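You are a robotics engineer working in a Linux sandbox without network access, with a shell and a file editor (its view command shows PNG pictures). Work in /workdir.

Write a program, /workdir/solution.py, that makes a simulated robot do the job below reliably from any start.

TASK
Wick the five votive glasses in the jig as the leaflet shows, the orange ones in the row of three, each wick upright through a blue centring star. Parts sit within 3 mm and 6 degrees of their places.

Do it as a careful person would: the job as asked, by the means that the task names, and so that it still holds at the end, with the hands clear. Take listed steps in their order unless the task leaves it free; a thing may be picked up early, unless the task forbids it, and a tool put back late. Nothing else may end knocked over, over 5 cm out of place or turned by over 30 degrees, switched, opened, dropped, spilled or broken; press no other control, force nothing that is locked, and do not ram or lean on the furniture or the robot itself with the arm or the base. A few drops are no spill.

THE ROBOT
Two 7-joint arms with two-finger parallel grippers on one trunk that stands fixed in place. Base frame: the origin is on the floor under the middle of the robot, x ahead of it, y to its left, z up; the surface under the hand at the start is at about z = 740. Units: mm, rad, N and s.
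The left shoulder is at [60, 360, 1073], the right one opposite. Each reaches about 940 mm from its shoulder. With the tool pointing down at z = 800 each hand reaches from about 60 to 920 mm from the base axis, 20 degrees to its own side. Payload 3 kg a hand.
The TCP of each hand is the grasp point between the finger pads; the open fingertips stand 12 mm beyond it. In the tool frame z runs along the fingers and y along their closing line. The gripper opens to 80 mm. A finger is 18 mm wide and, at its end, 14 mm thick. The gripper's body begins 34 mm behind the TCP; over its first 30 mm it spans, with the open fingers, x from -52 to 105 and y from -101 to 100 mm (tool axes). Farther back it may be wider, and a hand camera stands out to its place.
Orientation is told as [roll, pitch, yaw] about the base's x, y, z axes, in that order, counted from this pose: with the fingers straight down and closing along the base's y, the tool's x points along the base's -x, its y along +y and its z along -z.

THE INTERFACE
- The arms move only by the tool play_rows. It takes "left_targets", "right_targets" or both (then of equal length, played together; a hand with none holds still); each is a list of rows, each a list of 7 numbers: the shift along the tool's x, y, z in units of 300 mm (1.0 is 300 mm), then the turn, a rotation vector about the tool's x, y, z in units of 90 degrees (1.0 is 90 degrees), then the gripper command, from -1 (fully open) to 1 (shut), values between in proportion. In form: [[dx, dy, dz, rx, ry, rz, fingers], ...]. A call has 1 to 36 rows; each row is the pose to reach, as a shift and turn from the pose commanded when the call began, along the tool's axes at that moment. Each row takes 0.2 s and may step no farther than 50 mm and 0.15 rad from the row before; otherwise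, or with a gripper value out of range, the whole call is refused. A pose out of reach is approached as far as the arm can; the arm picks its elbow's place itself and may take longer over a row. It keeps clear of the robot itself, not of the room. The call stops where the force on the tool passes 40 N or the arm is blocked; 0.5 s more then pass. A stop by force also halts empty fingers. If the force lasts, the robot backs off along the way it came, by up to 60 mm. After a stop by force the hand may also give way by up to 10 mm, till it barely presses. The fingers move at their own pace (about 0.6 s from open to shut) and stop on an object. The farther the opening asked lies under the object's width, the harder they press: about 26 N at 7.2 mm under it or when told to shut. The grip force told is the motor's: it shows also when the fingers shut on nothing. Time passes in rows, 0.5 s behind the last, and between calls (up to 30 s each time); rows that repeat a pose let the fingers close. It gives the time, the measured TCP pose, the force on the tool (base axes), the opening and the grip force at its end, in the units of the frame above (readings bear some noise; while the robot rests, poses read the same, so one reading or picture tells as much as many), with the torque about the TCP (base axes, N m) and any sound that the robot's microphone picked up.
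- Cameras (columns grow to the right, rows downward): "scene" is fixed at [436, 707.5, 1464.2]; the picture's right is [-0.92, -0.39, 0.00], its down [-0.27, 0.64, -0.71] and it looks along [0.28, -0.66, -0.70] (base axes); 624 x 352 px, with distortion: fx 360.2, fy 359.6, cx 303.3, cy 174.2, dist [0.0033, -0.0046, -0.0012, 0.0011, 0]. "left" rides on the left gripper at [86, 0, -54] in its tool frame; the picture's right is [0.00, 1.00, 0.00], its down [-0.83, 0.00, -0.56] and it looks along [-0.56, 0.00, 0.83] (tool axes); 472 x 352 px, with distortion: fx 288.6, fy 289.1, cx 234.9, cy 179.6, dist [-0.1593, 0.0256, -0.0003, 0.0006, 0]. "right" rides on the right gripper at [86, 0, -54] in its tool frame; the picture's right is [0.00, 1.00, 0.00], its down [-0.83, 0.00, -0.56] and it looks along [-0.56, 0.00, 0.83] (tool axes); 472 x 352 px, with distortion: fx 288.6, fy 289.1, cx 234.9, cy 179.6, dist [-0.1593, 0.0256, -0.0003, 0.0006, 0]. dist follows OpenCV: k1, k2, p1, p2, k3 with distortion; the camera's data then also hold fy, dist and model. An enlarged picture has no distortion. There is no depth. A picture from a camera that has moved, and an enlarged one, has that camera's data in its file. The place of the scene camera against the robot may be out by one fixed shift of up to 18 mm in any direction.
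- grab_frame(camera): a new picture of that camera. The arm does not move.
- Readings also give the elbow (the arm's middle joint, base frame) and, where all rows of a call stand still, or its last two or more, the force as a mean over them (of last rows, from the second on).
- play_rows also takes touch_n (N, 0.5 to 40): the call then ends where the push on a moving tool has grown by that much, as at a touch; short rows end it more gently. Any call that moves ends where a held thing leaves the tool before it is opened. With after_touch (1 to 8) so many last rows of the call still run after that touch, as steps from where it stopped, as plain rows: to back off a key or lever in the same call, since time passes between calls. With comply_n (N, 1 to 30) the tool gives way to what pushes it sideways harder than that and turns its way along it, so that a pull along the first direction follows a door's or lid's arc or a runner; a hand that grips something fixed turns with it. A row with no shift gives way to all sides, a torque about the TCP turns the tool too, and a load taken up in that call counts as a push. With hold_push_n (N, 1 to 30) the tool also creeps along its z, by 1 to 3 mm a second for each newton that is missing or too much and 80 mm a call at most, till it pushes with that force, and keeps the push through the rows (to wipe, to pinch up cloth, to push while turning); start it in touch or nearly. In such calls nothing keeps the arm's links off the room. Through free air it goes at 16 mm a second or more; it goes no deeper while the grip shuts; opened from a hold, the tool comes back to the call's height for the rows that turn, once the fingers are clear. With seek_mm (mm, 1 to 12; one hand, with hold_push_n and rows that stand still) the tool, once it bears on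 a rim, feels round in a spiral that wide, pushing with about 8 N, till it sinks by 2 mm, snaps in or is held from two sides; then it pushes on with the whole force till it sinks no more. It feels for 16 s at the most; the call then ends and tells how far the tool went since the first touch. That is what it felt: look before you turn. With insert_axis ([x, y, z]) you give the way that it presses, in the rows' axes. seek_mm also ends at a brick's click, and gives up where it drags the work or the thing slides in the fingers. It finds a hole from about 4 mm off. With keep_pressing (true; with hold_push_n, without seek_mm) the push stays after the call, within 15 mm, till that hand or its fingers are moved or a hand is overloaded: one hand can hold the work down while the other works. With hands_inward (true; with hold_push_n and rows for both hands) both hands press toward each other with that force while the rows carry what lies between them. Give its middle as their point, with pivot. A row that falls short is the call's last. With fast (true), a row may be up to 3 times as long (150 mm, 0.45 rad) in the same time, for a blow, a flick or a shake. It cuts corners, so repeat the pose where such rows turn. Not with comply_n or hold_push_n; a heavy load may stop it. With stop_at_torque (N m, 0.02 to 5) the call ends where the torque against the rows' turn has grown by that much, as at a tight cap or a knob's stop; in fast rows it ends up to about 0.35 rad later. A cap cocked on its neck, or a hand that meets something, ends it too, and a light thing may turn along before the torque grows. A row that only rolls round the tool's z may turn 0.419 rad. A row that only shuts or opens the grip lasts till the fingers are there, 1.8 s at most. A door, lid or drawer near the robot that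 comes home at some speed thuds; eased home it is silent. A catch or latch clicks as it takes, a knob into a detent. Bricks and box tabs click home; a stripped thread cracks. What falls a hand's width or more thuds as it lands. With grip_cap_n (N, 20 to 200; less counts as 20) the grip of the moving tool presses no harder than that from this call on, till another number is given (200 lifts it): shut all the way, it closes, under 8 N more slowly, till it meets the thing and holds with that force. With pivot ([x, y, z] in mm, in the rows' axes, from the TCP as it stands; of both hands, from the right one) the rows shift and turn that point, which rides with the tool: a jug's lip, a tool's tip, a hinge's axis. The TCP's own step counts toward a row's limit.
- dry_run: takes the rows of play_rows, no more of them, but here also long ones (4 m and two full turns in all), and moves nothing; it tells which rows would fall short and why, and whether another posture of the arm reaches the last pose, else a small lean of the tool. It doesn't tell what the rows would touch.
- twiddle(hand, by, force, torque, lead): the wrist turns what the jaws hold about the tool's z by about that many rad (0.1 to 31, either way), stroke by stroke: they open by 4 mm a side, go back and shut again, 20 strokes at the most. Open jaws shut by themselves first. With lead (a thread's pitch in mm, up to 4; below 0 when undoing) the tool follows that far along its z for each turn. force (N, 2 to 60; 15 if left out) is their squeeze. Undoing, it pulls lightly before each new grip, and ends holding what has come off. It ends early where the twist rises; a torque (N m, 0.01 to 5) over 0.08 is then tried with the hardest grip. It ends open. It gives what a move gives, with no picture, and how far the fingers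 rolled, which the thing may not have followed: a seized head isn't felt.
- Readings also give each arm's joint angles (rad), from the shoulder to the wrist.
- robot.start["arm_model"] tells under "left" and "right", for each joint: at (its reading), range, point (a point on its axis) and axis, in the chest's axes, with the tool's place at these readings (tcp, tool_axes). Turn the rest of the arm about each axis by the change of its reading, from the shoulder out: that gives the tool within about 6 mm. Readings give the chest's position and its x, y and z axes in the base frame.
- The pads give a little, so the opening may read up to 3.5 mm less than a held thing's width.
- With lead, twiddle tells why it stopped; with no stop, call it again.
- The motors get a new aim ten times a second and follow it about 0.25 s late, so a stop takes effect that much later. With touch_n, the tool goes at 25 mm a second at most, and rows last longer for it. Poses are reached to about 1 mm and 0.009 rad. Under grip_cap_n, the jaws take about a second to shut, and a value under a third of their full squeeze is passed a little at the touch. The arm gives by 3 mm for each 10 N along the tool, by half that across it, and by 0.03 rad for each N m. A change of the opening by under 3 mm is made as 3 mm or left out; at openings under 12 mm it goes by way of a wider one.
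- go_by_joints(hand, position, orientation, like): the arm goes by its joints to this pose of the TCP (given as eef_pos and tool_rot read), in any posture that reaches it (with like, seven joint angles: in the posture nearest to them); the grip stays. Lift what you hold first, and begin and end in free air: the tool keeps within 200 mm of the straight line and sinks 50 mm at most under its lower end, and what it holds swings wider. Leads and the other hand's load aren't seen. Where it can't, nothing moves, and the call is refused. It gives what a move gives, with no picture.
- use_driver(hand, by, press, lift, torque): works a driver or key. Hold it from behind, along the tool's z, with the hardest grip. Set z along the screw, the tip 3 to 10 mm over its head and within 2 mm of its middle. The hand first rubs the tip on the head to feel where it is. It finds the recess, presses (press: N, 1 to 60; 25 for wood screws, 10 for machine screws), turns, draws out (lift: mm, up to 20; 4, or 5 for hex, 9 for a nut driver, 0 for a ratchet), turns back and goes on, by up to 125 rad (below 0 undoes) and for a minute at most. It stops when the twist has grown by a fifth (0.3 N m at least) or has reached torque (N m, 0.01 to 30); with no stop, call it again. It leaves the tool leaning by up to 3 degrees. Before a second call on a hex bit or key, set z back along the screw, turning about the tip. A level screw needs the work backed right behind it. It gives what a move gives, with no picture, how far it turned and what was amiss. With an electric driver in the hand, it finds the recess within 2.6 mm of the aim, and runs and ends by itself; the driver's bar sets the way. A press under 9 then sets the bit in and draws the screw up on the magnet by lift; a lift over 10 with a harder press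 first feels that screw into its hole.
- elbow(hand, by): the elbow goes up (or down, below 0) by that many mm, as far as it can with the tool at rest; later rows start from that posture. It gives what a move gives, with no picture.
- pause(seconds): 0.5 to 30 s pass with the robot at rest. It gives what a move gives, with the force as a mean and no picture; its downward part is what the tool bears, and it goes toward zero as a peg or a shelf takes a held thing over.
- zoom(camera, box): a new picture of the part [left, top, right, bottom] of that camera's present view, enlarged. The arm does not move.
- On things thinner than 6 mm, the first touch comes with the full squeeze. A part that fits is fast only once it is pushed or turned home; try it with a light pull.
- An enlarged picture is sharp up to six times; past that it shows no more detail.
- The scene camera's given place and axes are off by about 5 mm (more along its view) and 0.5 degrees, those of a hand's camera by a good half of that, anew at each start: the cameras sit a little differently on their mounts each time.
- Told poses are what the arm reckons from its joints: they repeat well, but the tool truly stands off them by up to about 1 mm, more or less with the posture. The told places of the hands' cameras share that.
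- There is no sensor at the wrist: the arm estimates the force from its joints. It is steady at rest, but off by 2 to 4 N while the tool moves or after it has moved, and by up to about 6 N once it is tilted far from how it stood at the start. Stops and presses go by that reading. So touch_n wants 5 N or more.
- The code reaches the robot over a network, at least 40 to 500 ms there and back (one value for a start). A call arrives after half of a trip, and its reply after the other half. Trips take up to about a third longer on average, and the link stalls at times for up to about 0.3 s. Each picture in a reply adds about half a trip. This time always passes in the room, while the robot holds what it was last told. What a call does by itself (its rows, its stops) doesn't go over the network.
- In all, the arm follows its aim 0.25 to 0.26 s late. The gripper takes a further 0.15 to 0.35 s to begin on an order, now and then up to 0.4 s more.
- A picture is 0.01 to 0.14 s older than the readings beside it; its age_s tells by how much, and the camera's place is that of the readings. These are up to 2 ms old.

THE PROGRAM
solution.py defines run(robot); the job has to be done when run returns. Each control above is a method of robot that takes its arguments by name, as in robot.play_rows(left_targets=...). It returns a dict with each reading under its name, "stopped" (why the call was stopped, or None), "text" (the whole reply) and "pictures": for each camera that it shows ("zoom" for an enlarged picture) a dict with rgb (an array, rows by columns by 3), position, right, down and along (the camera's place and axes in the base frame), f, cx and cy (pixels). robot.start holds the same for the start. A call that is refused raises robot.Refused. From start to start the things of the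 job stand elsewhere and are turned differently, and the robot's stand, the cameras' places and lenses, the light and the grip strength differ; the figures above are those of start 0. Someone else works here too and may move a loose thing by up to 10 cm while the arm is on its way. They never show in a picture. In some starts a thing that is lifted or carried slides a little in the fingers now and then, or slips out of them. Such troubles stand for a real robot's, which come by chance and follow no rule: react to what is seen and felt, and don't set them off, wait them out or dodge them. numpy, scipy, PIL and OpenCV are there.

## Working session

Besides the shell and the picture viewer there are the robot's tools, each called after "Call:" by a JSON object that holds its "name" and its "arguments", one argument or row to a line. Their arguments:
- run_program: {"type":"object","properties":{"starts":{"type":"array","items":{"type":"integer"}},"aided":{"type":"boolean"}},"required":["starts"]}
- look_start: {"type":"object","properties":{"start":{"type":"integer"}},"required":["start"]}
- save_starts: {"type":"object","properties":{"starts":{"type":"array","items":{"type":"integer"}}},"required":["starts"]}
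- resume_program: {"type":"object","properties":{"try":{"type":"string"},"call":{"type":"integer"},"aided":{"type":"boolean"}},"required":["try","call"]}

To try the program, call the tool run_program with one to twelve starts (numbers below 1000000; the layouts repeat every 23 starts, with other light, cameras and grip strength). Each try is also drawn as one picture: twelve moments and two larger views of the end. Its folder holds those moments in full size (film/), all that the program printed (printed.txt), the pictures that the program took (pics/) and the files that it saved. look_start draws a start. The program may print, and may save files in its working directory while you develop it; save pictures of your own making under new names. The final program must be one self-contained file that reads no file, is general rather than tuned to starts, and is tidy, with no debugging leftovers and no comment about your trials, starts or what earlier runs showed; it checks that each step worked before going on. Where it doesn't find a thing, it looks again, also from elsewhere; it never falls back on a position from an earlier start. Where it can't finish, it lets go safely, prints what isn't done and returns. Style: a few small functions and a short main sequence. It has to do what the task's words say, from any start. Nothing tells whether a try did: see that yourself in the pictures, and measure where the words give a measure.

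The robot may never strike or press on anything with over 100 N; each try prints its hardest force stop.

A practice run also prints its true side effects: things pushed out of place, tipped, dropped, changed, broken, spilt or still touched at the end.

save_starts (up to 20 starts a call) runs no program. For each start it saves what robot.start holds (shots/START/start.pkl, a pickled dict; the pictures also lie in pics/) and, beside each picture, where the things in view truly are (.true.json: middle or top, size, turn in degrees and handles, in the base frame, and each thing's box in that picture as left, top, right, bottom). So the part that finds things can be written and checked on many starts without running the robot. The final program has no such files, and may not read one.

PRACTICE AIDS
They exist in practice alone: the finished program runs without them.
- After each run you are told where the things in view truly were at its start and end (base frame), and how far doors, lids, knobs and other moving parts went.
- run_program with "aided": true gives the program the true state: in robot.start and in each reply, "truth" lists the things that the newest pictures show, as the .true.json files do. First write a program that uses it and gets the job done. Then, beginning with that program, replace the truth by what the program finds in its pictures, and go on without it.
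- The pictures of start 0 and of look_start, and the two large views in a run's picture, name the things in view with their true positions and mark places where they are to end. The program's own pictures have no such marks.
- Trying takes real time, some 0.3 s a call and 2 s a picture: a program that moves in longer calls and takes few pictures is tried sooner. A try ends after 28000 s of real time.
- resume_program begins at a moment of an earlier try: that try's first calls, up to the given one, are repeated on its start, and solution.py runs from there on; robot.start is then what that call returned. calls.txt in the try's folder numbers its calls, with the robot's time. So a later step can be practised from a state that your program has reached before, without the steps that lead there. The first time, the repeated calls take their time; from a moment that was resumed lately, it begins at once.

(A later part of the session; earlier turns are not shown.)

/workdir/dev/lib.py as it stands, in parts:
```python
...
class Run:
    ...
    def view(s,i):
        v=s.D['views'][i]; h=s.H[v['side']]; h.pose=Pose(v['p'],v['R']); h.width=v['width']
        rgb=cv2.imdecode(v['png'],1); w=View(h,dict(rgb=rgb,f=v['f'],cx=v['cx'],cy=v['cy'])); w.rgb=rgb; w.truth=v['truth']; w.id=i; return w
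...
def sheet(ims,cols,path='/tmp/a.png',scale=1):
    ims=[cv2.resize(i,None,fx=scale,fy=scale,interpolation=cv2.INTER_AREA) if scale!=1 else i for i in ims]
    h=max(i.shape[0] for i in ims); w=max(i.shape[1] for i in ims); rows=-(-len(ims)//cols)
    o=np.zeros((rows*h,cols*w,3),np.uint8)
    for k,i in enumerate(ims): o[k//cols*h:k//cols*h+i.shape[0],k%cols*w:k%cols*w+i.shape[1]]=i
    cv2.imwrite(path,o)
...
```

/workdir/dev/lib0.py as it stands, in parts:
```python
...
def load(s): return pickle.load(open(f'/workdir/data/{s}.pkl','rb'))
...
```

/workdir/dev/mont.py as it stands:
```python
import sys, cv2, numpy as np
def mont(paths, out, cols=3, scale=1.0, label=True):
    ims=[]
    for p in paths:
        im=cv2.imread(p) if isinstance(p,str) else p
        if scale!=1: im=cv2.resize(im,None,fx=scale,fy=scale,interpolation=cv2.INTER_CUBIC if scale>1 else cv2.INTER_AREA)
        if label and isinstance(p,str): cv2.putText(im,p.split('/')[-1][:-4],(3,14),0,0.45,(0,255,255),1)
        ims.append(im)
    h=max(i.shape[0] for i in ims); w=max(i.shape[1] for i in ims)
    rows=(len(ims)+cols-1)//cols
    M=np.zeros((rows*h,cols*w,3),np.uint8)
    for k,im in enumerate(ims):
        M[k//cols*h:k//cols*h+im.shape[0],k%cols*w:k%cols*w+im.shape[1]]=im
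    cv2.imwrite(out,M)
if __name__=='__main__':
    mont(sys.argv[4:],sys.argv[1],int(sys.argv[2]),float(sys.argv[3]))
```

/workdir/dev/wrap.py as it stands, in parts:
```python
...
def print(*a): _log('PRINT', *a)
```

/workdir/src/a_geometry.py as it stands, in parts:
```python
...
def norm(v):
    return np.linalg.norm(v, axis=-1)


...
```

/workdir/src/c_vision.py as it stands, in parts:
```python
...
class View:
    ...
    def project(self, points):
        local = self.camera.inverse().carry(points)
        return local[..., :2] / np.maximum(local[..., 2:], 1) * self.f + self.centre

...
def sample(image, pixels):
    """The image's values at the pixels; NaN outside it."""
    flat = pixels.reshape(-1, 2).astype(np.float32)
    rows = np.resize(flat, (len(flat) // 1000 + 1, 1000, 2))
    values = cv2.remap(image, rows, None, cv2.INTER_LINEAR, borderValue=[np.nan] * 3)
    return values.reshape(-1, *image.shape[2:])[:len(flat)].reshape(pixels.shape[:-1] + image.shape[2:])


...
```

```bash
cd /workdir; dev/lg 016_start7 '^.393 ' | grep -v 'play\|go_b\|board' | sed -e 's/ v \[[^]]*\]//' | cut -c1-170 | head -24;  dev/lg 016_start7 '^.51[0-9] ' | sed -e 's/ v \[[^]]*\]//' | cut -c1-190 | head -44
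```

```text
[396 671s] fit#101 wick [712.2 117.1 827.9] ax[-0.3 -0.3 100 ] yaw-0.2 d [-0.7 -0.2 -0.8] q1.00 
[396 671s] HOLD wick foot moved [0.8 0.4 0.6] turn [-0 -0 0] err [-0.9 0.9 -1.1] tilt 0.2/0 prior err [-0.2 1.1 -0.3] tilt 0.2/0
[400 682s] ADVANCE slot 1 count 2
[405 688s] fit#102 jig [678.6 117.8 740 ] ax[0 0 100] yaw-90.0 d [1 1.4 0 ] q0.40 
[405 688s] recognise#103 orange glass [714.1 116.6 754.5] ax[0 0 100] yaw-90.0 d [-0.5 -1.3 -2.7] q0.52 err [0.1 0.6 -1.5] tilt 0.0/0
[405 688s] recognise#104 wick [713.5 116.7 763 ] ax[-0.3 0 100 ] yaw-90.0 d [-0.6 0.2 0 ] q0.78 err [-0.6 0.8 1 ] tilt 0.2/0
[405 688s] PICK right wick [713.5 116.7 763 ] ax[-0.3 0 100 ] yaw-90.0 tool [713.3 116.8 837 ] ax[12.6 12.3 -98.4] yaw-135.0 theta 10
[407 692s] fit#105 wick [712.1 116.1 763 ] ax[-0.3 0 100 ] yaw-90.0 d [-1.5 -0.7 0 ] q0.95 
[410 696s] fit#106 wick [712.4 115.9 762.1] ax[-0.7 0.2 100 ] yaw-90.1 d [-1.1 -0.5 -1.1] q0.84 
[410 696s] HOLD wick foot moved [1.3 0.4 0.9] turn [0 -0 -0] err [-1.9 -0.1 0.1] tilt 0.4/0 prior err [-0.9 0.4 1.2] tilt 0.4/0
[410 696s] PUT right 144 goals [460 60 740] ax[0 0 100] yaw0.0
[415 704s] fit#107 wick [439.1 219.7 750.9] ax[-0.2 -0 100 ] yaw-44.7 d [-0.4 -1.1 -1.1] q1.00 
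[415 704s] HOLD wick foot moved [1.2 0.4 0.9] turn [0 0 0] err [-1 -0.4 -0.1] tilt 0.1/0 prior err [-0.5 0.7 1 ] tilt 0.1/0
[419 711s] ADVANCE slot 1 count 2
[424 718s] fit#108 jig [677.3 117 740 ] ax[0 0 100] yaw-90.0 d [-0.3 0.6 0 ] q0.49 
[424 718s] recognise#109 orange glass [713.4 116.6 755.8] ax[0 0 100] yaw-90.0 d [0.1 -0.4 -1.4] q0.69 err [-0.6 0.6 -0.2] tilt 0.0/0
[424 718s] recognise#110 wick [716.6 119.4 763.8] ax[-19.4 -4.2 98 ] yaw-90.0 d [3.2 2.8 0.8] q0.39 
[434 734s] recognise#111 wick [439.7 221 739.6] ax[-0.4 -0.8 100 ] yaw-43.3 d [-0.3 1 -0.4] q0.81 err [-1.5 0.7 -0.4] tilt 0.5/0
[434 734s] PICK right wick [439.7 221 739.6] ax[-0.4 -0.8 100 ] yaw-43.3 tool [439.4 220.4 813.6] ax[-4.6 17.4 -98.4] yaw-73.3 theta 10
[437 738s] fit#112 wick [440.2 220.8 739.6] ax[-0.4 -0.8 100 ] yaw-43.3 d [0.5 -0.1 0 ] q1.00 
[440 743s] fit#113 wick [438.8 220.2 739.2] ax[0.2 -0.6 100 ] yaw-43.3 d [-0.3 -0.7 -0.6] q1.00 
[440 743s] HOLD wick foot moved [0.7 0.5 0.5] turn [0 0 -0] err [-1.1 -0 -0.8] tilt 0.4/0 prior err [-0.9 0.7 -0.2] tilt 0.4/0
[440 743s] PUT right 24 goals [713.4 116.6 763 ] ax[0 0 100] yaw-90.0
[444 750s] fit#114 wick [712.2 116.8 827.1] ax[0.2 0 100 ] yaw-105.3 d [-0.9 -0.6 -1.1] q0.98 
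[510 863s]  play r 6 [636.5, 165.5, 932.0] [0 -10 45] w 1.5 F [0.2, 0.8, 1.8] 
[511 864s]  play r 3 [638.1, 162.8, 901.6] [-0 -10 45] w 1.5 F [1.9, 0.8, 0.4] 
[512 864s] fit#134 wick [637 162.1 826.8] ax[0.3 0.5 100 ] yaw45.1 d [-0.9 -0.3 -0.8] q0.99 
[512 864s] HOLD wick foot moved [1 0.4 0.7] turn [0 0 0] err [-0.9 0.3 1.8] tilt 0.3/1 prior err [0 0.6 2.6] tilt 0.3/1
[513 866s]  play r 3 [637.1, 163.8, 901.0] [-0 -10 45] w 1.5 F [1.9, 1.2, 3.4] 
[514 872s]  play r 24 [636.9, 163.8, 836.8] [0 -10 45] w 1.5 F [0.9, -0.8, 3.6] {'touch_n': 9.0} 
[515 873s]  play r 3 [636.9, 163.5, 835.5] [0 -10 45] w 14.6 F [1.2, -0.7, 1.1] 
[516 875s]  play r 3 [636.1, 163.4, 870.5] [0 -10 45] w 14.6 F [0.1, 0.1, 0.7] 
[516 875s] ADVANCE slot 3 count 2
[517 876s]  play r 5 [597.3, 123.4, 936.5] [-0 -6 45] w 79.7 F [1.8, 0.4, 1.5] 
[519 880s]  play r 11 [582.8, 178.4, 936.4] [0 -6 -15] w 79.7 F [2.5, -0.3, 2.0] 
[520 880s] fit#135 jig [677.1 116.2 740 ] ax[0 0 100] yaw-90.0 d [-0.6 -0.2 0 ] q0.55 
[520 880s] recognise#136 green glass [637.3 163.5 755.3] ax[0 0 100] yaw-90.0 d [0.2 0.4 -1.9] q0.85 err [-0.7 1.5 -0.7] tilt 0.0/0
[520 880s] recognise#137 wick [636.7 164.2 763 ] ax[0.5 0.3 100 ] yaw-90.0 d [-0.6 0.6 0 ] q0.85 err [-1.1 1.3 1 ] tilt 0.3/0
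[520 880s] ADVANCE slot 4 count 2
[521 882s]  play r 5 [612.8, 85.0, 945.8] [0 6 -30] w 79.7 F [2.7, 0.6, 2.0] 
[523 885s]  play r 8 [618.2, 64.1, 945.3] [-0 4 15] w 79.7 F [2.5, 0.1, 2.0] 
[524 888s]  play r 8 [621.7, 44.3, 945.7] [0 6 60] w 79.7 F [2.3, 0.8, 2.3] 
[525 888s] fit#138 jig [677.4 117.1 740 ] ax[0 0 100] yaw-90.0 d [-0.2 0.7 0 ] q0.70 
[525 888s] recognise#139 green glass [637.2 70 754.4] ax[0 0 100] yaw-90.0 d [-0.2 -0.1 -2.8] q0.89 err [-0.8 2 -1.6] tilt 0.0/0
[525 888s] recognise#140 wick [643.1 67.2 763 ] ax[-2.7 3.8 99.9] yaw-90.1 d [5.9 -2.7 0 ] q0.23 
[525 888s] PICK right green glass [637.2 70 754.4] ax[0 0 100] yaw-90.0 tool [637.2 70 796.4] ax[0 0 -100] yaw-90.0 theta 0
[526 890s]  play r 7 [637.4, 70.3, 841.7] [0 0 90] w 71.5 F [2.5, 1.0, 0.5] 
[527 892s]  go_b r 0 [637.7, 70.1, 842.0] [0 0 90] w 71.5 F [0.9, -1.0, 1.9] 
[528 892s] fit#141 green glass [636.8 69.8 754.4] ax[0 0 100] yaw-90.0 d [-0.4 -0.2 0 ] q0.81 
[529 895s]  play r 4 [637.2, 69.8, 796.2] [0 0 90] w 71.5 F [2.8, -0.3, 0.8] {'touch_n': 9.0} 
[530 896s]  play r 3 [637.2, 69.8, 796.1] [0 0 90] w 49.7 F [2.6, -1.1, 1.5] 
[531 896s] fit#142 green glass [637 70.1 754.3] ax[0.3 0 100 ] yaw-89.8 d [-0.1 0.3 0.2] q0.17 
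[531 896s] HOLD green glass foot moved [-0.3 0.1 -0.2] turn [0 -0 0] err [-0.9 2.1 -1.7] tilt 0.2/0 prior err [-0.8 1.8 -1.9] tilt 0.2/0
[531 896s] PUT right 24 goals [637.4 70.1 757.2] ax[0 0 100] yaw-90.0
[532 899s]  play r 3 [637.1, 70.0, 823.8] [0 0 90] w 48.9 F [3.6, -1.7, 1.3] 
[533 900s]  play r 3 [637.0, 70.0, 824.0] [-0 -0 90] w 48.9 F [2.3, -0.3, 1.4] 
[534 902s]  play r 3 [637.7, 70.2, 823.9] [-0 -0 90] w 48.9 F [1.6, -0.2, 2.4] 
[535 902s] fit#143 green glass [637.1 70.7 782.2] ax[-0.2 -0.1 100 ] yaw-90.3 d [-0.7 0.4 0.3] q0.55 
[535 902s] HOLD green glass foot moved [-0.4 0.7 -0.3] turn [-0 -0 0] err [-0.9 2.6 26.2] tilt 0.1/1 prior err [-0.3 2.2 25.9] tilt 0.1/1
[536 903s]  play r 3 [637.7, 70.3, 823.9] [0 -0 90] w 48.9 F [1.3, 0.9, 2.0] 
[537 905s]  play r 11 [638.2, 70.6, 823.6] [0 0 90] w 48.9 F [3.0, -1.4, 1.9] {'touch_n': 18.0} STOP stopped in row 7 (right hand): the force on the tool changed by as much as was asked; the
[538 923s]  play r 3 [636.9, 70.8, 824.0] [-1 0 92] w 48.7 F [4.2, -3.2, 8.0] {'hold_push_n': 12, 'seek_mm': 3, 'insert_axis': [-0.003999989333341867, -0.001999982666698933, 0.99999000002733
[538 923s] text: ['the right tool went since the first touch: [-0.9, 0.4, 0.6]']
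[538 923s] !! TROUBLE in put the green glass did not go down all the way
[538 923s] !! TROUBLE in advance the green glass did not go down all the way
[538 923s] PRINT the green glass did not go down all the way
[538 923s] RECOVER 
[539 924s]  play l 3 [438.5, 528.6, 1102.2] [0 -0 0] w 79.9 F [0.3, -2.7, -0.6] 
```

```bash
cd /workdir; cat > dev/holds.py <<'E'
import sys,re,numpy as np
for r in sys.argv[1:]:
    n=0
    for l in open(f'/workdir/runs/{r}/log.txt'):
        if 'HOLD' in l and 'prior err' in l:
            n+=1
            m=re.search(r'prior err \[([^\]]*)\] tilt ([\d.]+)/(\d+)( spin (\S+))?',l); e=np.array(m[1].split(),float)
            if np.linalg.norm(e)>3.2 or abs(float(m[2])-float(m[3]))>2.5 or (m[5] and abs(float(m[5]))>2.5): print(r,re.sub(' +',' ',l.strip()))
    print(r,n,'holds')
E
python3 dev/holds.py 016_start{1,3,7,9}; dev/sm 016_start1 150 | tail -42
```

```text
016_start1 56 holds
016_start3 28 holds
016_start7 [535 902s] HOLD green glass foot moved [-0.4 0.7 -0.3] turn [-0. -0. 0.] err [-0.9 2.6 26.2] tilt 0.1/1 prior err [-0.3 2.2 25.9] tilt 0.1/1
016_start7 [542 927s] HOLD green glass foot moved [-0.9 0.8 -0.6] turn [ 0. -0. -0.] err [-1.7 2.5 25.6] tilt 1.3/1 prior err [-0.8 1.7 25. ] tilt 1.3/1
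016_start7 [612 1054s] HOLD green glass foot moved [0.1 1.2 0.1] turn [-0. 0. 0.] err [-1.9 3.5 -0.9] tilt 0.1/9 prior err [-0.7 3.6 -0.8] tilt 0.1/9
016_start7 [616 1059s] HOLD green glass foot moved [ 3.7 -1.6 2.6] turn [-0. 0. 0.] err [ 0.5 -0.4 -3.7] tilt 0.1/8 prior err [-1.1 3.4 -1.2] tilt 0.1/8
016_start7 [633 1100s] HOLD green glass foot moved [ 3.5 -0.3 2.4] turn [-0. -0. 0.] err [-0.5 1.4 -4.3] tilt 0.4/13 prior err [-0.8 4.9 -1.9] tilt 0.4/13
016_start7 [637 1104s] HOLD green glass foot moved [ 4.6 -1.6 3.1] turn [ 0. 0. -0.] err [ 0.7 0.3 -4.6] tilt 0.2/13 prior err [-0.9 4.9 -1.5] tilt 0.2/13
016_start7 35 holds
016_start9 86 holds
[61 98s] PICK left orange glass [653.8 298.9 754.4] yaw70.5 tool [653.9 299 796.4] yaw130.5 theta 0
[94 146s] PICK left orange glass [739.3 450.4 754.6] yaw-8.7 tool [739.2 450.5 796.6] yaw141.3 theta 0
[97 152s] !! TROUBLE in pick the orange glass has been moved
[97 152s] PRINT the orange glass has been moved
[139 214s] PICK left orange glass [716.9 403.2 754.4] yaw139.3 tool [716.9 403.3 796.4] yaw139.3 theta 0
[172 263s] PICK left orange glass [808.1 322.5 754.5] yaw18.1 tool [808 322.5 796.5] yaw-176.9 theta 10
[204 311s] PICK left green glass [636 427.5 754.8] yaw10.9 tool [636 427.5 796.8] yaw145.9 theta 0
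[241 367s] PICK left green glass [657 531.7 751.8] yaw154.9 tool [657 550.5 789.4] yaw92.2 theta 20
[280 425s] PICK right wick [807.6 -267.7 750.5] yaw0.1 tool [807.6 -268.5 824.5] yaw-150.0 theta 10
[314 477s] PICK right wick [807.7 -130 750.9] yaw-0.0 tool [807.6 -130.6 824.9] yaw179.9 theta 10
[355 546s] PICK right wick [807.9 -176.2 750.5] yaw0.2 tool [808.2 -176.6 824.5] yaw-134.9 theta 10
[386 596s] PICK left wick [439.4 239.8 740.7] yaw43.4 tool [438.5 239.6 814.7] yaw163.4 theta 10
[424 660s] PICK right wick [807.3 -222.2 751 ] yaw-22.0 tool [807.3 -222.4 825 ] yaw-157.0 theta 10
[456 708s] PICK right wick [807.7 -84 751.1] yaw-0.2 tool [807.4 -84.5 825.1] yaw-150.2 theta 10
[490 763s] PICK right star [526.1 -55.1 739.8] yaw118.7 tool [525.9 -54.8 764.3] yaw-61.3 theta 0
[523 812s] PICK right star [627.6 -215.7 753.9] yaw29.7 tool [627.5 -216.2 778.4] yaw179.9 theta 10
[547 853s] PICK right star [661.1 157.1 809.6] yaw-6.4 tool [661.1 157.6 834.1] yaw-126.3 theta 10
[574 892s] PICK right star [440.2 239.9 739.7] yaw44.6 tool [440.1 240 764.2] yaw-75.4 theta 10
[611 948s] PICK left star [657.9 -89.4 754 ] yaw-32.8 tool [657.8 -89.4 778.5] yaw87.2 theta 0
[630 976s] PICK left star [754.1 145.6 810.3] yaw-7.5 tool [754.3 145.6 834.8] yaw112.5 theta 0
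[659 1018s] PICK left star [501.1 -19.5 740.5] yaw89.6 tool [501.1 -19.5 765 ] yaw89.6 theta 0
[679 1049s] PICK left star [754.3 145.6 810.1] yaw-6.8 tool [754.6 145.5 834.6] yaw143.2 theta 0
[709 1094s] PICK left star [500.8 -19.3 740.2] yaw-60.1 tool [500.8 -19.4 764.7] yaw74.9 theta 0
[729 1124s] PICK left star [753.3 146 810.5] yaw-7.0 tool [753.7 146 835 ] yaw158.0 theta 0
[757 1167s] PICK left star [500.2 -19.4 739.8] yaw-74.9 tool [500.3 -19.3 764.3] yaw45.1 theta 0
[776 1195s] PICK left star [754.1 144.9 810.5] yaw-7.6 tool [754.4 144.9 835 ] yaw127.4 theta 0
[805 1237s] PICK left star [499.3 -19.2 740.5] yaw75.9 tool [500.1 -19.6 768 ] yaw150.9 theta 10
[841 1297s] PICK right star [705.6 -215.9 753.8] yaw47.3 tool [705.5 -215.7 778.3] yaw-12.8 theta 10
[862 1331s] PICK right star [605 86.1 809.8] yaw-7.0 tool [604.1 86.2 834.3] yaw-7.0 theta 0
[891 1375s] PICK right star [440.2 240.6 739.7] yaw45.2 tool [440.1 240.7 764.2] yaw-59.8 theta 0
[924 1422s] PICK right star [754.1 144.6 809.2] yaw-6.7 tool [754.1 144.5 833.7] yaw-111.7 theta 30
[945 1453s] END cpu 45 min elbow -371.9
```

```bash
cd /workdir; dev/sm 016_start3 170 | head -40; dev/sm 016_start9 170 | head -36
```

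```text
[57 90s] PICK left orange glass [625.3 555 766.2] yaw-175.1 tool [621.3 596.8 765.8] yaw96.5 theta 60
[87 139s] PICK right orange glass [605.1 254.4 766.6] yaw6.5 tool [609.6 212.6 766 ] yaw-81.2 theta 70
[124 196s] PICK left orange glass [440.4 -19.7 740.8] yaw-165.8 tool [440.6 -19.6 782.8] yaw74.2 theta 10
[136 214s]  play l 11 [568.2, 118.3, 809.2] [-0 10 -89] w 49.4 F [-0.6, 2.4, -1.1] {'touch_n': 18.0} STOP stopped in row 10 (left hand): the force on the tool changed by 
[137 232s] text: ['the left tool went since the first touch: [-6.3, 1.2, -0.4]']
[160 265s] PICK left orange glass [441.7 99.6 740.8] yaw24.1 tool [441.6 99.8 782.8] yaw144.0 theta 10
[194 316s] PICK left orange glass [690.5 305.9 754.6] yaw21.4 tool [690.5 306 796.6] yaw126.4 theta 0
[206 334s]  play l 11 [751.0, 122.6, 809.0] [0 -0 -44] w 49.6 F [-0.4, 1.5, 1.0] {'touch_n': 18.0} STOP stopped in row 11 (left hand): the force on the tool changed by as
[207 352s] text: ['the left tool went since the first touch: [-2.5, 1.5, 0.1]']
[209 356s] !! TROUBLE in put the left hand stopped short: out of reach
[209 356s] PRINT the left hand stopped short: out of reach
[282 470s] PICK left green glass [603 447 754] yaw10.2 tool [603 446.9 796 ] yaw145.2 theta 0
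[318 524s] PICK left green glass [508.7 428.3 749.6] yaw-136.4 tool [491.3 428.2 787.8] yaw-170.5 theta 30
[332 548s]  play l 11 [703.9, 46.1, 808.4] [-0 30 -89] w 49.6 F [-1.6, 2.8, 4.0] {'touch_n': 18.0} STOP stopped in row 10 (left hand): the force on the tool changed by as
[333 552s]  play l 3 [704.0, 46.1, 797.3] [-0 30 -89] w 49.6 F [-1.2, 2.3, 3.7] {'hold_push_n': 12, 'seek_mm': 3, 'insert_axis': [-0.49688013784373686, 0.0017356372022632
[333 552s] text: ['the left tool went since the first touch: [-0.1, 0.1, -11.1]', 'stopped in row 3 (left hand): it sank and bears again, or is held from two sides; the c
[359 590s] PICK right wick [758.6 -129.1 750.3] yaw-0.4 tool [758.4 -129.4 824.3] yaw-120.4 theta 0
[392 641s] PICK right wick [758.5 -175.5 751.5] yaw0.0 tool [758.6 -175.1 825.5] yaw-120.0 theta 10
[423 688s] PICK right wick [758.2 -267.6 751.5] yaw0.0 tool [757.9 -267.9 825.5] yaw-120.0 theta 20
[455 736s] PICK right wick [758.1 -221.4 750.9] yaw-0.5 tool [757.8 -221.7 824.9] yaw-120.5 theta 0
[480 774s] PRINT no wick was found
[522 840s] PICK right wick [758.4 -83.4 750.9] yaw0.1 tool [758.2 -83.8 824.8] yaw-134.9 theta 10
[553 887s] PICK right star [578.5 -134.9 753.4] yaw29.9 tool [578.5 -135.3 777.9] yaw-90.1 theta 0
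[571 914s] PICK right star [560.2 117 809.3] yaw1.2 tool [560.1 117.3 833.8] yaw-73.8 theta 0
[589 938s] PRINT no wick was found
[621 986s] PRINT no wick was found
[661 1052s]  play r 11 [580.3, -440.8, 912.8] [-0 -6 -6] w 80.0 F [0.7, 0.4, -1.1] STOP stopped in row 11 (right hand): the force on the tool passed its limit at 40 N (th
[661 1052s] PRINT the right hand stopped short: stopped in row 11 (right hand): the force on the tool passed its limit at 40 N (the readings are from after the stop); the
[661 1052s] CRASH Traceback (most recent call last):
 if _NREC[0] > _MAXREC: raise RuntimeError('too many recoveries')
RuntimeError: too many recoveries
[661 1052s] PRINT CRASH any recoveries')
RuntimeError: too many recoveries
[661 1052s] END cpu 67 min elbow -374.9
[65 97s] PICK left orange glass [676.1 216.4 754.6] yaw36.4 tool [676.1 216.6 796.6] yaw126.4 theta 0
[100 146s] PICK left orange glass [701.8 403.2 754.8] yaw-13.0 tool [701.9 403.5 796.8] yaw137.0 theta 0
[112 165s]  play l 11 [664.2, 15.0, 809.5] [0 0 -75] w 49.8 F [-2.8, 1.2, 0.8] {'touch_n': 18.0} STOP stopped in row 10 (left hand): the force on the tool changed by as m
[113 180s] text: ['the left tool went since the first touch: [-7.3, -2.0, -0.3]']
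[136 212s] PICK left orange glass [775 236.3 754.3] yaw18.3 tool [774 236.2 799.1] yaw33.6 theta 20
[168 258s] PICK left green glass [568.8 263.4 755.2] yaw88.5 tool [568.7 263.7 797.2] yaw118.5 theta 10
[180 276s]  play l 11 [588.4, 60.6, 812.8] [0 10 -75] w 49.5 F [-2.2, 0.1, -0.1] {'touch_n': 18.0} STOP stopped in row 10 (left hand): the force on the tool changed by as
[181 284s] text: ['the left tool went since the first touch: [4.0, 6.4, 0.1]']
[181 284s] !! TROUBLE in put the green glass did not go down all the way
[181 284s] PRINT the green glass did not go down all the way
[258 399s] PICK left green glass [439.5 -40.8 738.4] yaw105.2 tool [439.9 -40.7 780.4] yaw90.2 theta 0
[270 418s]  play l 11 [582.2, 60.8, 807.4] [0 -1 -75] w 49.8 F [-2.6, 1.0, 0.1] {'touch_n': 18.0} STOP stopped in row 11 (left hand): the force on the tool changed by as 
[271 421s]  play l 3 [582.0, 61.2, 795.8] [-0 -0 -75] w 49.8 F [-1.4, 0.3, -0.4] {'hold_push_n': 12, 'seek_mm': 3, 'insert_axis': [0.008999878500492074, -0.00699965933770
[271 421s] text: ['the left tool went since the first touch: [-0.3, 0.5, -11.4]', 'stopped in row 3 (left hand): it sank and bears again, or is held from two sides; the c
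[279 431s] PICK left green glass [582.4 61.7 754.3] yaw-90.4 tool [582.4 61.7 796.3] yaw89.6 theta 0
[298 456s] PICK left green glass [582.2 60.8 754.1] yaw-90.4 tool [582.2 60.8 796.1] yaw119.6 theta 0
[317 482s] PICK left green glass [581.8 61.5 754.3] yaw-90.4 tool [581.8 61.5 796.3] yaw119.6 theta 0
[336 507s] PICK left green glass [581.8 61.6 754.4] yaw-90.4 tool [581.8 61.6 796.4] yaw119.6 theta 0
[355 532s] PICK left green glass [581.5 61.2 754.7] yaw-90.4 tool [581.5 61.2 796.7] yaw119.6 theta 0
[375 558s] PICK left green glass [582.1 61.8 754.1] yaw-90.4 tool [582.1 61.8 796.1] yaw119.6 theta 0
[394 582s] PICK left green glass [581.9 61.1 754.4] yaw-90.4 tool [581.9 61.1 796.4] yaw119.6 theta 0
[424 622s] PICK left green glass [580 60.2 754.4] yaw-110.2 tool [581.4 60.9 796.4] yaw99.8 theta 0
[446 652s] PICK left green glass [581.6 -32.2 754.3] yaw-90.4 tool [581.6 -32.2 796.3] yaw89.6 theta 0
[466 678s] PICK left green glass [581 -32.8 754.4] yaw-90.4 tool [581 -32.8 796.4] yaw89.6 theta 0
[486 705s] PICK left green glass [581 -32.6 754.3] yaw-90.4 tool [581 -32.6 796.3] yaw89.6 theta 0
[505 730s] PICK left green glass [581.3 -32.5 754.2] yaw-90.4 tool [581.3 -32.5 796.2] yaw89.6 theta 0
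[524 756s] PICK left green glass [581.8 -32.5 754.2] yaw-90.4 tool [581.8 -32.5 796.2] yaw89.6 theta 0
[544 782s] PICK left green glass [581.4 -32.8 754.4] yaw-90.4 tool [581.4 -32.8 796.4] yaw89.6 theta 0
[565 810s] PICK left green glass [581.3 -32.6 754.3] yaw-90.4 tool [581.3 -32.6 796.3] yaw89.6 theta 0
[585 836s] PICK left green glass [581.4 -32.3 753.9] yaw-90.4 tool [581.4 -32.3 795.9] yaw89.6 theta 0
[616 884s] PICK right wick [757.5 -229 751.3] yaw0.6 tool [757.3 -229.1 825.3] yaw-134.4 theta 10
[650 936s] PICK right wick [757.7 -366.6 751.2] yaw2.8 tool [757.7 -366.2 825.2] yaw-132.2 theta 0
[683 983s] PICK right wick [758 -274.3 750.8] yaw0.6 tool [758 -273 824.8] yaw-119.5 theta 0
[717 1034s] PICK right green glass [581.8 -33.4 755.9] yaw-89.0 tool [581.1 -33.7 797.9] yaw-89.0 theta 0
[746 1074s] PICK right wick [757.4 -182.5 750.6] yaw-0.2 tool [757.1 -182.9 824.6] yaw-120.2 theta 0
[782 1133s] PICK left green glass [704.8 327.7 752.5] yaw-138.5 tool [705 327.8 794.5] yaw146.5 theta 0
```

```bash
cd /workdir; dev/lg 016_start1 'ADVANCE slot 0 count 3' | grep 'recognise\|ADVANCE\|PICK' | grep -v glass | sed -e 's/ d \[[^]]*\]//' | cut -c1-170 | head -60; python3 - <<'E'
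import pickle,json,glob
for s in range(20):
    d=pickle.load(open(f'/workdir/shots/{s}/start.pkl','rb'))
    T=json.load(open(glob.glob(f'/workdir/shots/{s}/pics/*scene*.true.json')[0]))
    T=T if isinstance(T,list) else list(T.values())[0]
    w=[t['centre'] for t in T if t['name']=='votive wick']; st=[t['centre'] for t in T if 'star' in t['name']]; g=[t['centre'] for t in T if 'glass' in t['name']]
    print(s,[round(x) for x in d['pictures']['scene']['position']], max(w,key=lambda c:c[1]), 'star y',min(c[1] for c in st),max(c[1] for c in st),'x',min(c[0] for c in st),max(c[0] for c in st),'glass y',min(c[1] for c in g),max(c[1] for c in g))
E
```

```text
[475 740s] ADVANCE slot 0 count 3
[480 747s] recognise#157 wick v [142, 143] [568.1 167.2 763 ] ax[-0.1 0.5 100 ] yaw-7.0 q0.95 err [0.1 -0.6 1 ] tilt 0.3/0
[480 747s] recognise#158 star v [142, 143] [573.3 165 809.2] ax[-55.8 44.1 70.2] yaw-7.3 q0.26 
[490 763s] recognise#159 star v [144, 145, 146] [526.1 -55.1 739.8] ax[-0.8 1 100 ] yaw118.7 q0.92 err [0.2 -1.5 0.2] tilt 0.7/0 spin -0.3
[490 763s] PICK right star [526.1 -55.1 739.8] ax[-0.8 1 100 ] yaw118.7 tool [525.9 -54.8 764.3] ax[0.8 -1 -100 ] yaw-61.3 theta 0
[503 783s] ADVANCE slot 0 count 3
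[508 789s] recognise#165 wick v [150, 151] [568.3 167.1 763 ] ax[-0.5 0.9 100 ] yaw-7.0 q0.50 err [0.1 -1.6 1 ] tilt 0.6/0
[508 789s] recognise#166 star v [150, 151] [567.3 167.5 809.4] ax[1.4 1.7 100 ] yaw-6.7 q0.90 err [1.1 -1 -0.2] tilt 1.3/0 spin 0.3
[508 789s] ADVANCE slot 1 count 3
[512 794s] recognise#169 wick v [152, 153] [659.7 157.8 763 ] ax[0.2 0.1 100 ] yaw-7.0 q0.93 err [-0.2 -1.1 1 ] tilt 0.1/0
[512 794s] recognise#170 star v [152, 153] [663.6 159.5 817.2] ax[29.8 6.7 95.2] yaw4.1 q0.32 
[523 812s] recognise#171 star v [154, 155, 156] [627.6 -215.7 753.9] ax[-0.7 -1.9 100 ] yaw29.7 q0.92 err [-1 -1 0.4] tilt 1.2/0 spin -0.3
[523 812s] PICK right star [627.6 -215.7 753.9] ax[-0.7 -1.9 100 ] yaw29.7 tool [627.5 -216.2 778.4] ax[-16.7 1.9 -98.6] yaw179.9 theta 10
[542 845s] ADVANCE slot 1 count 3
[547 853s] recognise#177 wick v [160, 161] [662.2 166.4 763.3] ax[-1.8 -11.1 99.4] yaw-7.0 q0.50 err [1.5 2.8 1 ] tilt 6.5/0
[547 853s] recognise#178 star v [160, 161] [661.1 157.1 809.6] ax[0.3 2 100 ] yaw-6.4 q0.93 err [0.1 -0.8 0.2] tilt 1.2/0 spin -0.4
[547 853s] PICK right star [661.1 157.1 809.6] ax[0.3 2 100 ] yaw-6.4 tool [661.1 157.6 834.1] ax[10 12 -98.8] yaw-126.3 theta 10
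[560 872s] ADVANCE slot 1 count 3
[565 879s] recognise#184 wick v [165, 166] [659.9 157.7 763 ] ax[0.4 0.3 100 ] yaw-7.0 q0.93 err [0 -1.2 1 ] tilt 0.3/0
[565 879s] recognise#185 star v [165, 166] [662.9 169.3 812.1] ax[45 -52.7 72.2] yaw6.3 q0.20 
[574 892s] recognise#186 star v [167, 168, 169] [440.2 239.9 739.7] ax[-0.4 0.3 100 ] yaw44.6 q0.96 err [0.7 -1.2 0.2] tilt 0.3/0 spin -0.4
[574 892s] PICK right star [440.2 239.9 739.7] ax[-0.4 0.3 100 ] yaw44.6 tool [440.1 240 764.2] ax[-4 16.5 -98.6] yaw-75.4 theta 10
[588 915s] ADVANCE slot 1 count 3
[593 921s] recognise#192 wick v [173, 174] [659.6 157.1 763 ] ax[0.4 0.2 100 ] yaw-7.0 q0.66 err [-0.2 -1.9 1 ] tilt 0.3/0
[593 921s] recognise#193 star v [173, 174] [660.2 156.7 809.3] ax[0.7 1.3 100 ] yaw-7.2 q0.92 err [0.3 -1.3 -0.1] tilt 0.8/0 spin -0.2
[593 921s] ADVANCE slot 2 count 3
[602 936s] recognise#196 wick v [175, 176] [754.3 145.8 763 ] ax[-0 0.1 100 ] yaw-7.0 q0.84 err [0.3 -0.1 1 ] tilt 0.1/0
[602 936s] recognise#197 star v [175, 176] [761.7 141 806.3] ax[-50.9 62 59.7] yaw-3.3 q0.39 
[611 948s] recognise#198 star v [177, 178, 179] [657.9 -89.4 754 ] ax[-0.3 0.1 100 ] yaw-32.8 q0.96 err [-0.5 -1.1 0.5] tilt 0.2/0 spin 0.2
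[611 948s] PICK left star [657.9 -89.4 754 ] ax[-0.3 0.1 100 ] yaw-32.8 tool [657.8 -89.4 778.5] ax[0.3 -0.1 -100 ] yaw87.2 theta 0
[625 970s] ADVANCE slot 2 count 3
[630 976s] recognise#204 wick v [183, 184] [754.1 145.8 763 ] ax[0.1 0.2 100 ] yaw-7.0 q0.46 err [0.1 -0.2 1 ] tilt 0.1/0
[630 976s] recognise#205 star v [183, 184] [754.1 145.6 810.3] ax[1.1 0 100 ] yaw-7.5 q0.97 err [0.2 -0.5 0.9] tilt 0.6/0 spin -0.5
[630 976s] PICK left star [754.1 145.6 810.3] ax[1.1 0 100 ] yaw-7.5 tool [754.3 145.6 834.8] ax[-1.1 -0 -100 ] yaw112.5 theta 0
[644 997s] ADVANCE slot 2 count 3
[650 1005s] recognise#211 wick v [188, 189] [754.5 145.6 763 ] ax[-0.2 0.1 100 ] yaw-7.0 q0.83 err [0.4 -0.4 1 ] tilt 0.2/0
[650 1005s] recognise#212 star v [188, 189] [760.1 150.3 799.6] ax[-7.3 2.2 99.7] yaw5.8 q0.36 
[659 1018s] recognise#213 star v [190, 191, 192] [501.1 -19.5 740.5] ax[0 0.1 100 ] yaw89.6 q0.95 err [-0.3 -0.5 1 ] tilt 0.1/0 spin -0.4
[659 1018s] PICK left star [501.1 -19.5 740.5] ax[0 0.1 100 ] yaw89.6 tool [501.1 -19.5 765 ] ax[-0 -0.1 -100 ] yaw89.6 theta 0
[673 1042s] ADVANCE slot 2 count 3
[679 1049s] recognise#219 wick v [196, 197] [754.6 145.9 763 ] ax[-0 0 100] yaw-7.0 q0.47 err [0.5 -0.1 1 ] tilt 0.0/0
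[679 1049s] recognise#220 star v [196, 197] [754.3 145.6 810.1] ax[1.2 -0 100 ] yaw-6.8 q0.98 err [0.5 -0.6 0.7] tilt 0.7/0 spin 0.2
[679 1049s] PICK left star [754.3 145.6 810.1] ax[1.2 -0 100 ] yaw-6.8 tool [754.6 145.5 834.6] ax[-1.2 0 -100 ] yaw143.2 theta 0
[693 1070s] ADVANCE slot 2 count 3
[700 1080s] recognise#226 wick v [201, 202] [753.8 146.2 763 ] ax[-0 0 100] yaw-7.0 q0.83 err [-0.2 0.2 1 ] tilt 0.0/0
[700 1080s] recognise#227 star v [201, 202] [757.9 142 801.9] ax[38.3 43.4 81.6] yaw-12.1 q0.38 
[709 1094s] recognise#228 star v [203, 204, 205] [500.8 -19.3 740.2] ax[0.1 -0.4 100 ] yaw-60.1 q0.94 err [0.1 -0.6 0.7] tilt 0.2/0 spin -0.1
[709 1094s] PICK left star [500.8 -19.3 740.2] ax[0.1 -0.4 100 ] yaw-60.1 tool [500.8 -19.4 764.7] ax[-0.1 0.4 -100 ] yaw74.9 theta 0
[723 1116s] ADVANCE slot 2 count 3
[729 1124s] recognise#234 wick v [209, 210] [754.3 145.8 763 ] ax[-0.3 0.2 100 ] yaw-7.0 q0.43 err [0.2 -0.1 1 ] tilt 0.2/0
[729 1124s] recognise#235 star v [209, 210] [753.3 146 810.5] ax[1.7 0 100 ] yaw-7.0 q0.97 err [-0.5 -0.1 1.1] tilt 1.0/0 spin -0.0
[729 1124s] PICK left star [753.3 146 810.5] ax[1.7 0 100 ] yaw-7.0 tool [753.7 146 835 ] ax[-1.7 -0 -100 ] yaw158.0 theta 0
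[742 1144s] ADVANCE slot 2 count 3
[748 1153s] recognise#241 wick v [214, 215] [754.3 145.7 763 ] ax[0 0.2 100 ] yaw-7.0 q0.84 err [0.3 -0.2 1 ] tilt 0.1/0
[748 1153s] recognise#242 star v [214, 215] [751.6 147.7 806.6] ax[57.5 6.4 81.5] yaw-6.4 q0.35 
[757 1167s] recognise#243 star v [216, 217, 218] [500.2 -19.4 739.8] ax[0.4 0.2 100 ] yaw-74.9 q0.95 err [-0.6 -0.6 0.3] tilt 0.2/0 spin 0.1
[757 1167s] PICK left star [500.2 -19.4 739.8] ax[0.4 0.2 100 ] yaw-74.9 tool [500.3 -19.3 764.3] ax[-0.4 -0.2 -100 ] yaw45.1 theta 0
[770 1188s] ADVANCE slot 2 count 3
[776 1195s] recognise#249 wick v [222, 223] [754.2 145.3 763 ] ax[-0.1 0.3 100 ] yaw-7.0 q0.45 err [0.1 -0.5 1 ] tilt 0.2/0
[776 1195s] recognise#250 star v [222, 223] [754.1 144.9 810.5] ax[1.3 0 100 ] yaw-7.6 q0.98 err [0.2 -0.2 1 ] tilt 0.7/0 spin -0.6Traceback (most recent call last):
  File "<stdin>", line 6, in <module>
TypeError: 'float' object is not iterable
```

```bash
cd /workdir; python3 - <<'E'
import pickle,json,glob
for s in range(20):
    d=pickle.load(open(f'/workdir/shots/{s}/start.pkl','rb'))
    T=json.load(open(glob.glob(f'/workdir/shots/{s}/pics/*scene*.true.json')[0]))
    if not isinstance(T,list): T=[v for v in T.values() if isinstance(v,list)][0]
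    w=[t['centre'] for t in T if t['name']=='votive wick']; st=[t['centre'] for t in T if 'star' in t['name']]; g=[t['centre'] for t in T if 'glass' in t['name']]
    j=[t for t in T if 'jig' in t['name']][0]
    print(s,[round(x) for x in d['pictures']['scene']['position']], max(w,key=lambda c:c[1])[:2], 'star y',min(c[1] for c in st),max(c[1] for c in st),'x',min(c[0] for c in st),max(c[0] for c in st),'glass y',min(c[1] for c in g),max(c[1] for c in g),'jig',j['centre'][:2],j['yaw'], 'tilts',[t['tilt'] for t in T if t['tilt']>2])
E
cd dev; cat > t18.py <<'E'
from lib import *
r=Run('016_start1')
sheet([cv2.cvtColor(r.view(i).rgb,cv2.COLOR_RGB2BGR) for i in (150,151,160,161,183,184)],3)
E
python3 t18.py
```

```text
0 [436, 708, 1464] [858.0, -133.0] star y -248.0 -95.0 x 590.0 773.0 glass y 193.0 423.0 jig [704.0, 87.0] -178.0 tilts [54, 20, 90]
1 [-76, 1059, 1556] [808.0, -83.0] star y -220.0 -43.0 x 526.0 745.0 glass y 299.0 545.0 jig [656.0, 122.0] -7.0 tilts [20, 27]
2 [211, 693, 1557] [758.0, -133.0] star y -300.0 -130.0 x 572.0 674.0 glass y 284.0 535.0 jig [620.0, 66.0] 149.0 tilts [90]
3 [55, 682, 1465] [758.0, -83.0] star y -250.0 -100.0 x 584.0 674.0 glass y 225.0 584.0 jig [662.0, 83.0] 1.0 tilts [90, 90, 25]
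4 [294, 787, 1445] [758.0, -83.0] star y -255.0 -92.0 x 570.0 809.0 glass y 225.0 528.0 jig [628.0, 115.0] -90.0 tilts [18, 90]
5 [276, 63, 2146] [808.0, -83.0] star y -215.0 -57.0 x 550.0 756.0 glass y 280.0 514.0 jig [678.0, 115.0] -90.0 tilts [25]
6 [385, 375, 1808] [807.0, -68.0] star y -235.0 -40.0 x 554.0 745.0 glass y 327.0 591.0 jig [698.0, 136.0] 9.0 tilts [90, 18, 90]
7 [134, 1133, 1567] [808.0, -83.0] star y -250.0 -72.0 x 555.0 739.0 glass y 298.0 552.0 jig [678.0, 115.0] -90.0 tilts [24, 10, 90, 18]
8 [81, 705, 1412] [758.0, -133.0] star y -300.0 -86.0 x 481.0 700.0 glass y 311.0 462.0 jig [628.0, 65.0] -90.0 tilts [90]
9 [21, 1069, 2038] [758.0, -183.0] star y -327.0 -174.0 x 467.0 810.0 glass y 216.0 403.0 jig [628.0, 15.0] -90.0 tilts [18]
10 [177, 742, 1461] [808.0, -83.0] star y -251.0 -90.0 x 627.0 737.0 glass y 359.0 544.0 jig [651.0, 114.0] -29.0 tilts [25]
11 [525, 750, 1453] [858.0, -133.0] star y -300.0 -98.0 x 602.0 783.0 glass y 249.0 432.0 jig [728.0, 65.0] -90.0 tilts []
12 [-180, 920, 1587] [758.0, -133.0] star y -306.0 -98.0 x 463.0 696.0 glass y 277.0 495.0 jig [628.0, 65.0] -90.0 tilts [23, 90]
13 [-57, 752, 1416] [758.0, -83.0] star y -250.0 -42.0 x 469.0 687.0 glass y 326.0 592.0 jig [629.0, 144.0] 7.0 tilts [15, 90, 26]
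14 [137, 31, 2106] [797.0, -72.0] star y -239.0 -89.0 x 622.0 712.0 glass y 363.0 587.0 jig [678.0, 115.0] -90.0 tilts [90, 26]
15 [324, 197, 1780] [758.0, -83.0] star y -250.0 -64.0 x 583.0 674.0 glass y 221.0 500.0 jig [628.0, 115.0] -90.0 tilts [90, 11]
16 [323, -277, 1669] [808.0, -83.0] star y -243.0 -81.0 x 532.0 724.0 glass y 333.0 546.0 jig [689.0, 108.0] -173.0 tilts [27]
17 [92, 755, 1400] [758.0, -83.0] star y -251.0 -100.0 x 577.0 681.0 glass y 307.0 549.0 jig [622.0, 106.0] 0.0 tilts [22]
18 [423, 164, 1857] [808.0, -83.0] star y -250.0 -86.0 x 617.0 734.0 glass y 376.0 548.0 jig [726.0, 116.0] -77.0 tilts [23, 26]
19 [-30, 1038, 1607] [805.0, -76.0] star y -245.0 -47.0 x 550.0 725.0 glass y 374.0 542.0 jig [678.0, 115.0] -90.0 tilts [23]
```

View /tmp/a.png

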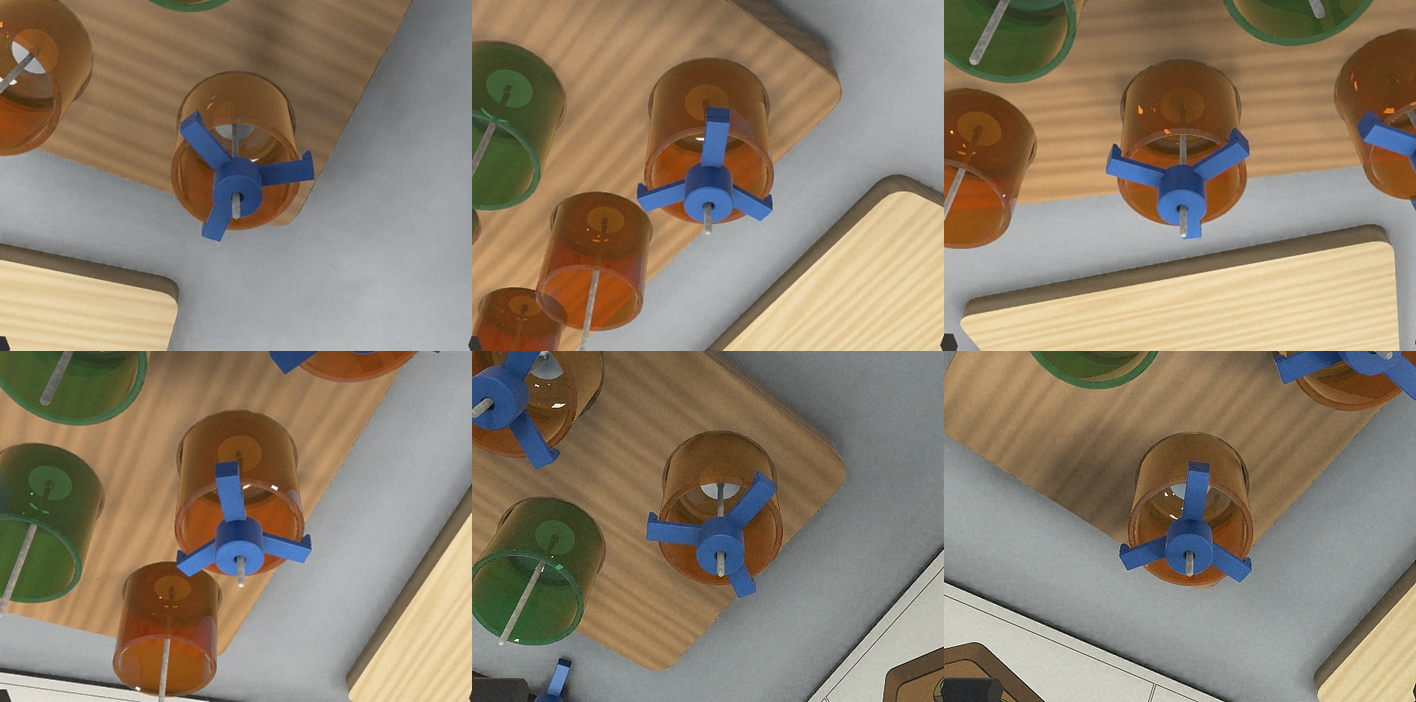

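```bash
cd /workdir/dev; cat > t21.py <<'E'
from lib import *
ims=[]
for run in ('016_start3','016_start9','016_start1'):
    r=Run(run); V=[r.view(i) for i in (5,6,7)]
    xs,ys=np.arange(1000,300,-2.),np.arange(-200,-800,-2.)
    G=np.stack(np.meshgrid(xs,ys,[740.],indexing='ij'),-1)[:,:,0]
    o=np.nan_to_num(np.nanmedian([sample(v.rgb.astype(np.float32),v.project(G)) for v in V],axis=0)).astype(np.uint8)[...,::-1].copy()
    for y in range(-300,-800,-100): cv2.putText(o,str(y),(int((-200-y)/2)-15,12),0,.4,(0,0,255)); o[14:24,int((-200-y)/2)]=(0,0,255)
    ims.append(o)
sheet(ims,3,scale=1.4)
E
python3 t21.py 2>/dev/null; dev=1; ./lg 016_start3 '^.659' | head -4
```

```text
[659 1049s]  play r 8 [605.1, -397.7, 912.3] [-0 -6 -60] w 80.0 F [-1.3, 2.3, 0.2] 
[661 1052s]  play r 11 [580.3, -440.8, 912.8] [-0 -6 -6] w 80.0 F [0.7, 0.4, -1.1] STOP stopped in row 11 (right hand): the force on the tool passed its limit at 40 N (the readings are from after the sto
[661 1052s] !! TROUBLE in advance the right hand stopped short: stopped in row 11 (right hand): the force on the tool passed its limit at 40 N (the readings are from after the stop); the commanded pose is now the measured one
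[661 1052s] PRINT the right hand stopped short: stopped in row 11 (right hand): the force on the tool passed its limit at 40 N (the readings are from after the stop); the commanded pose is now the measured one
```

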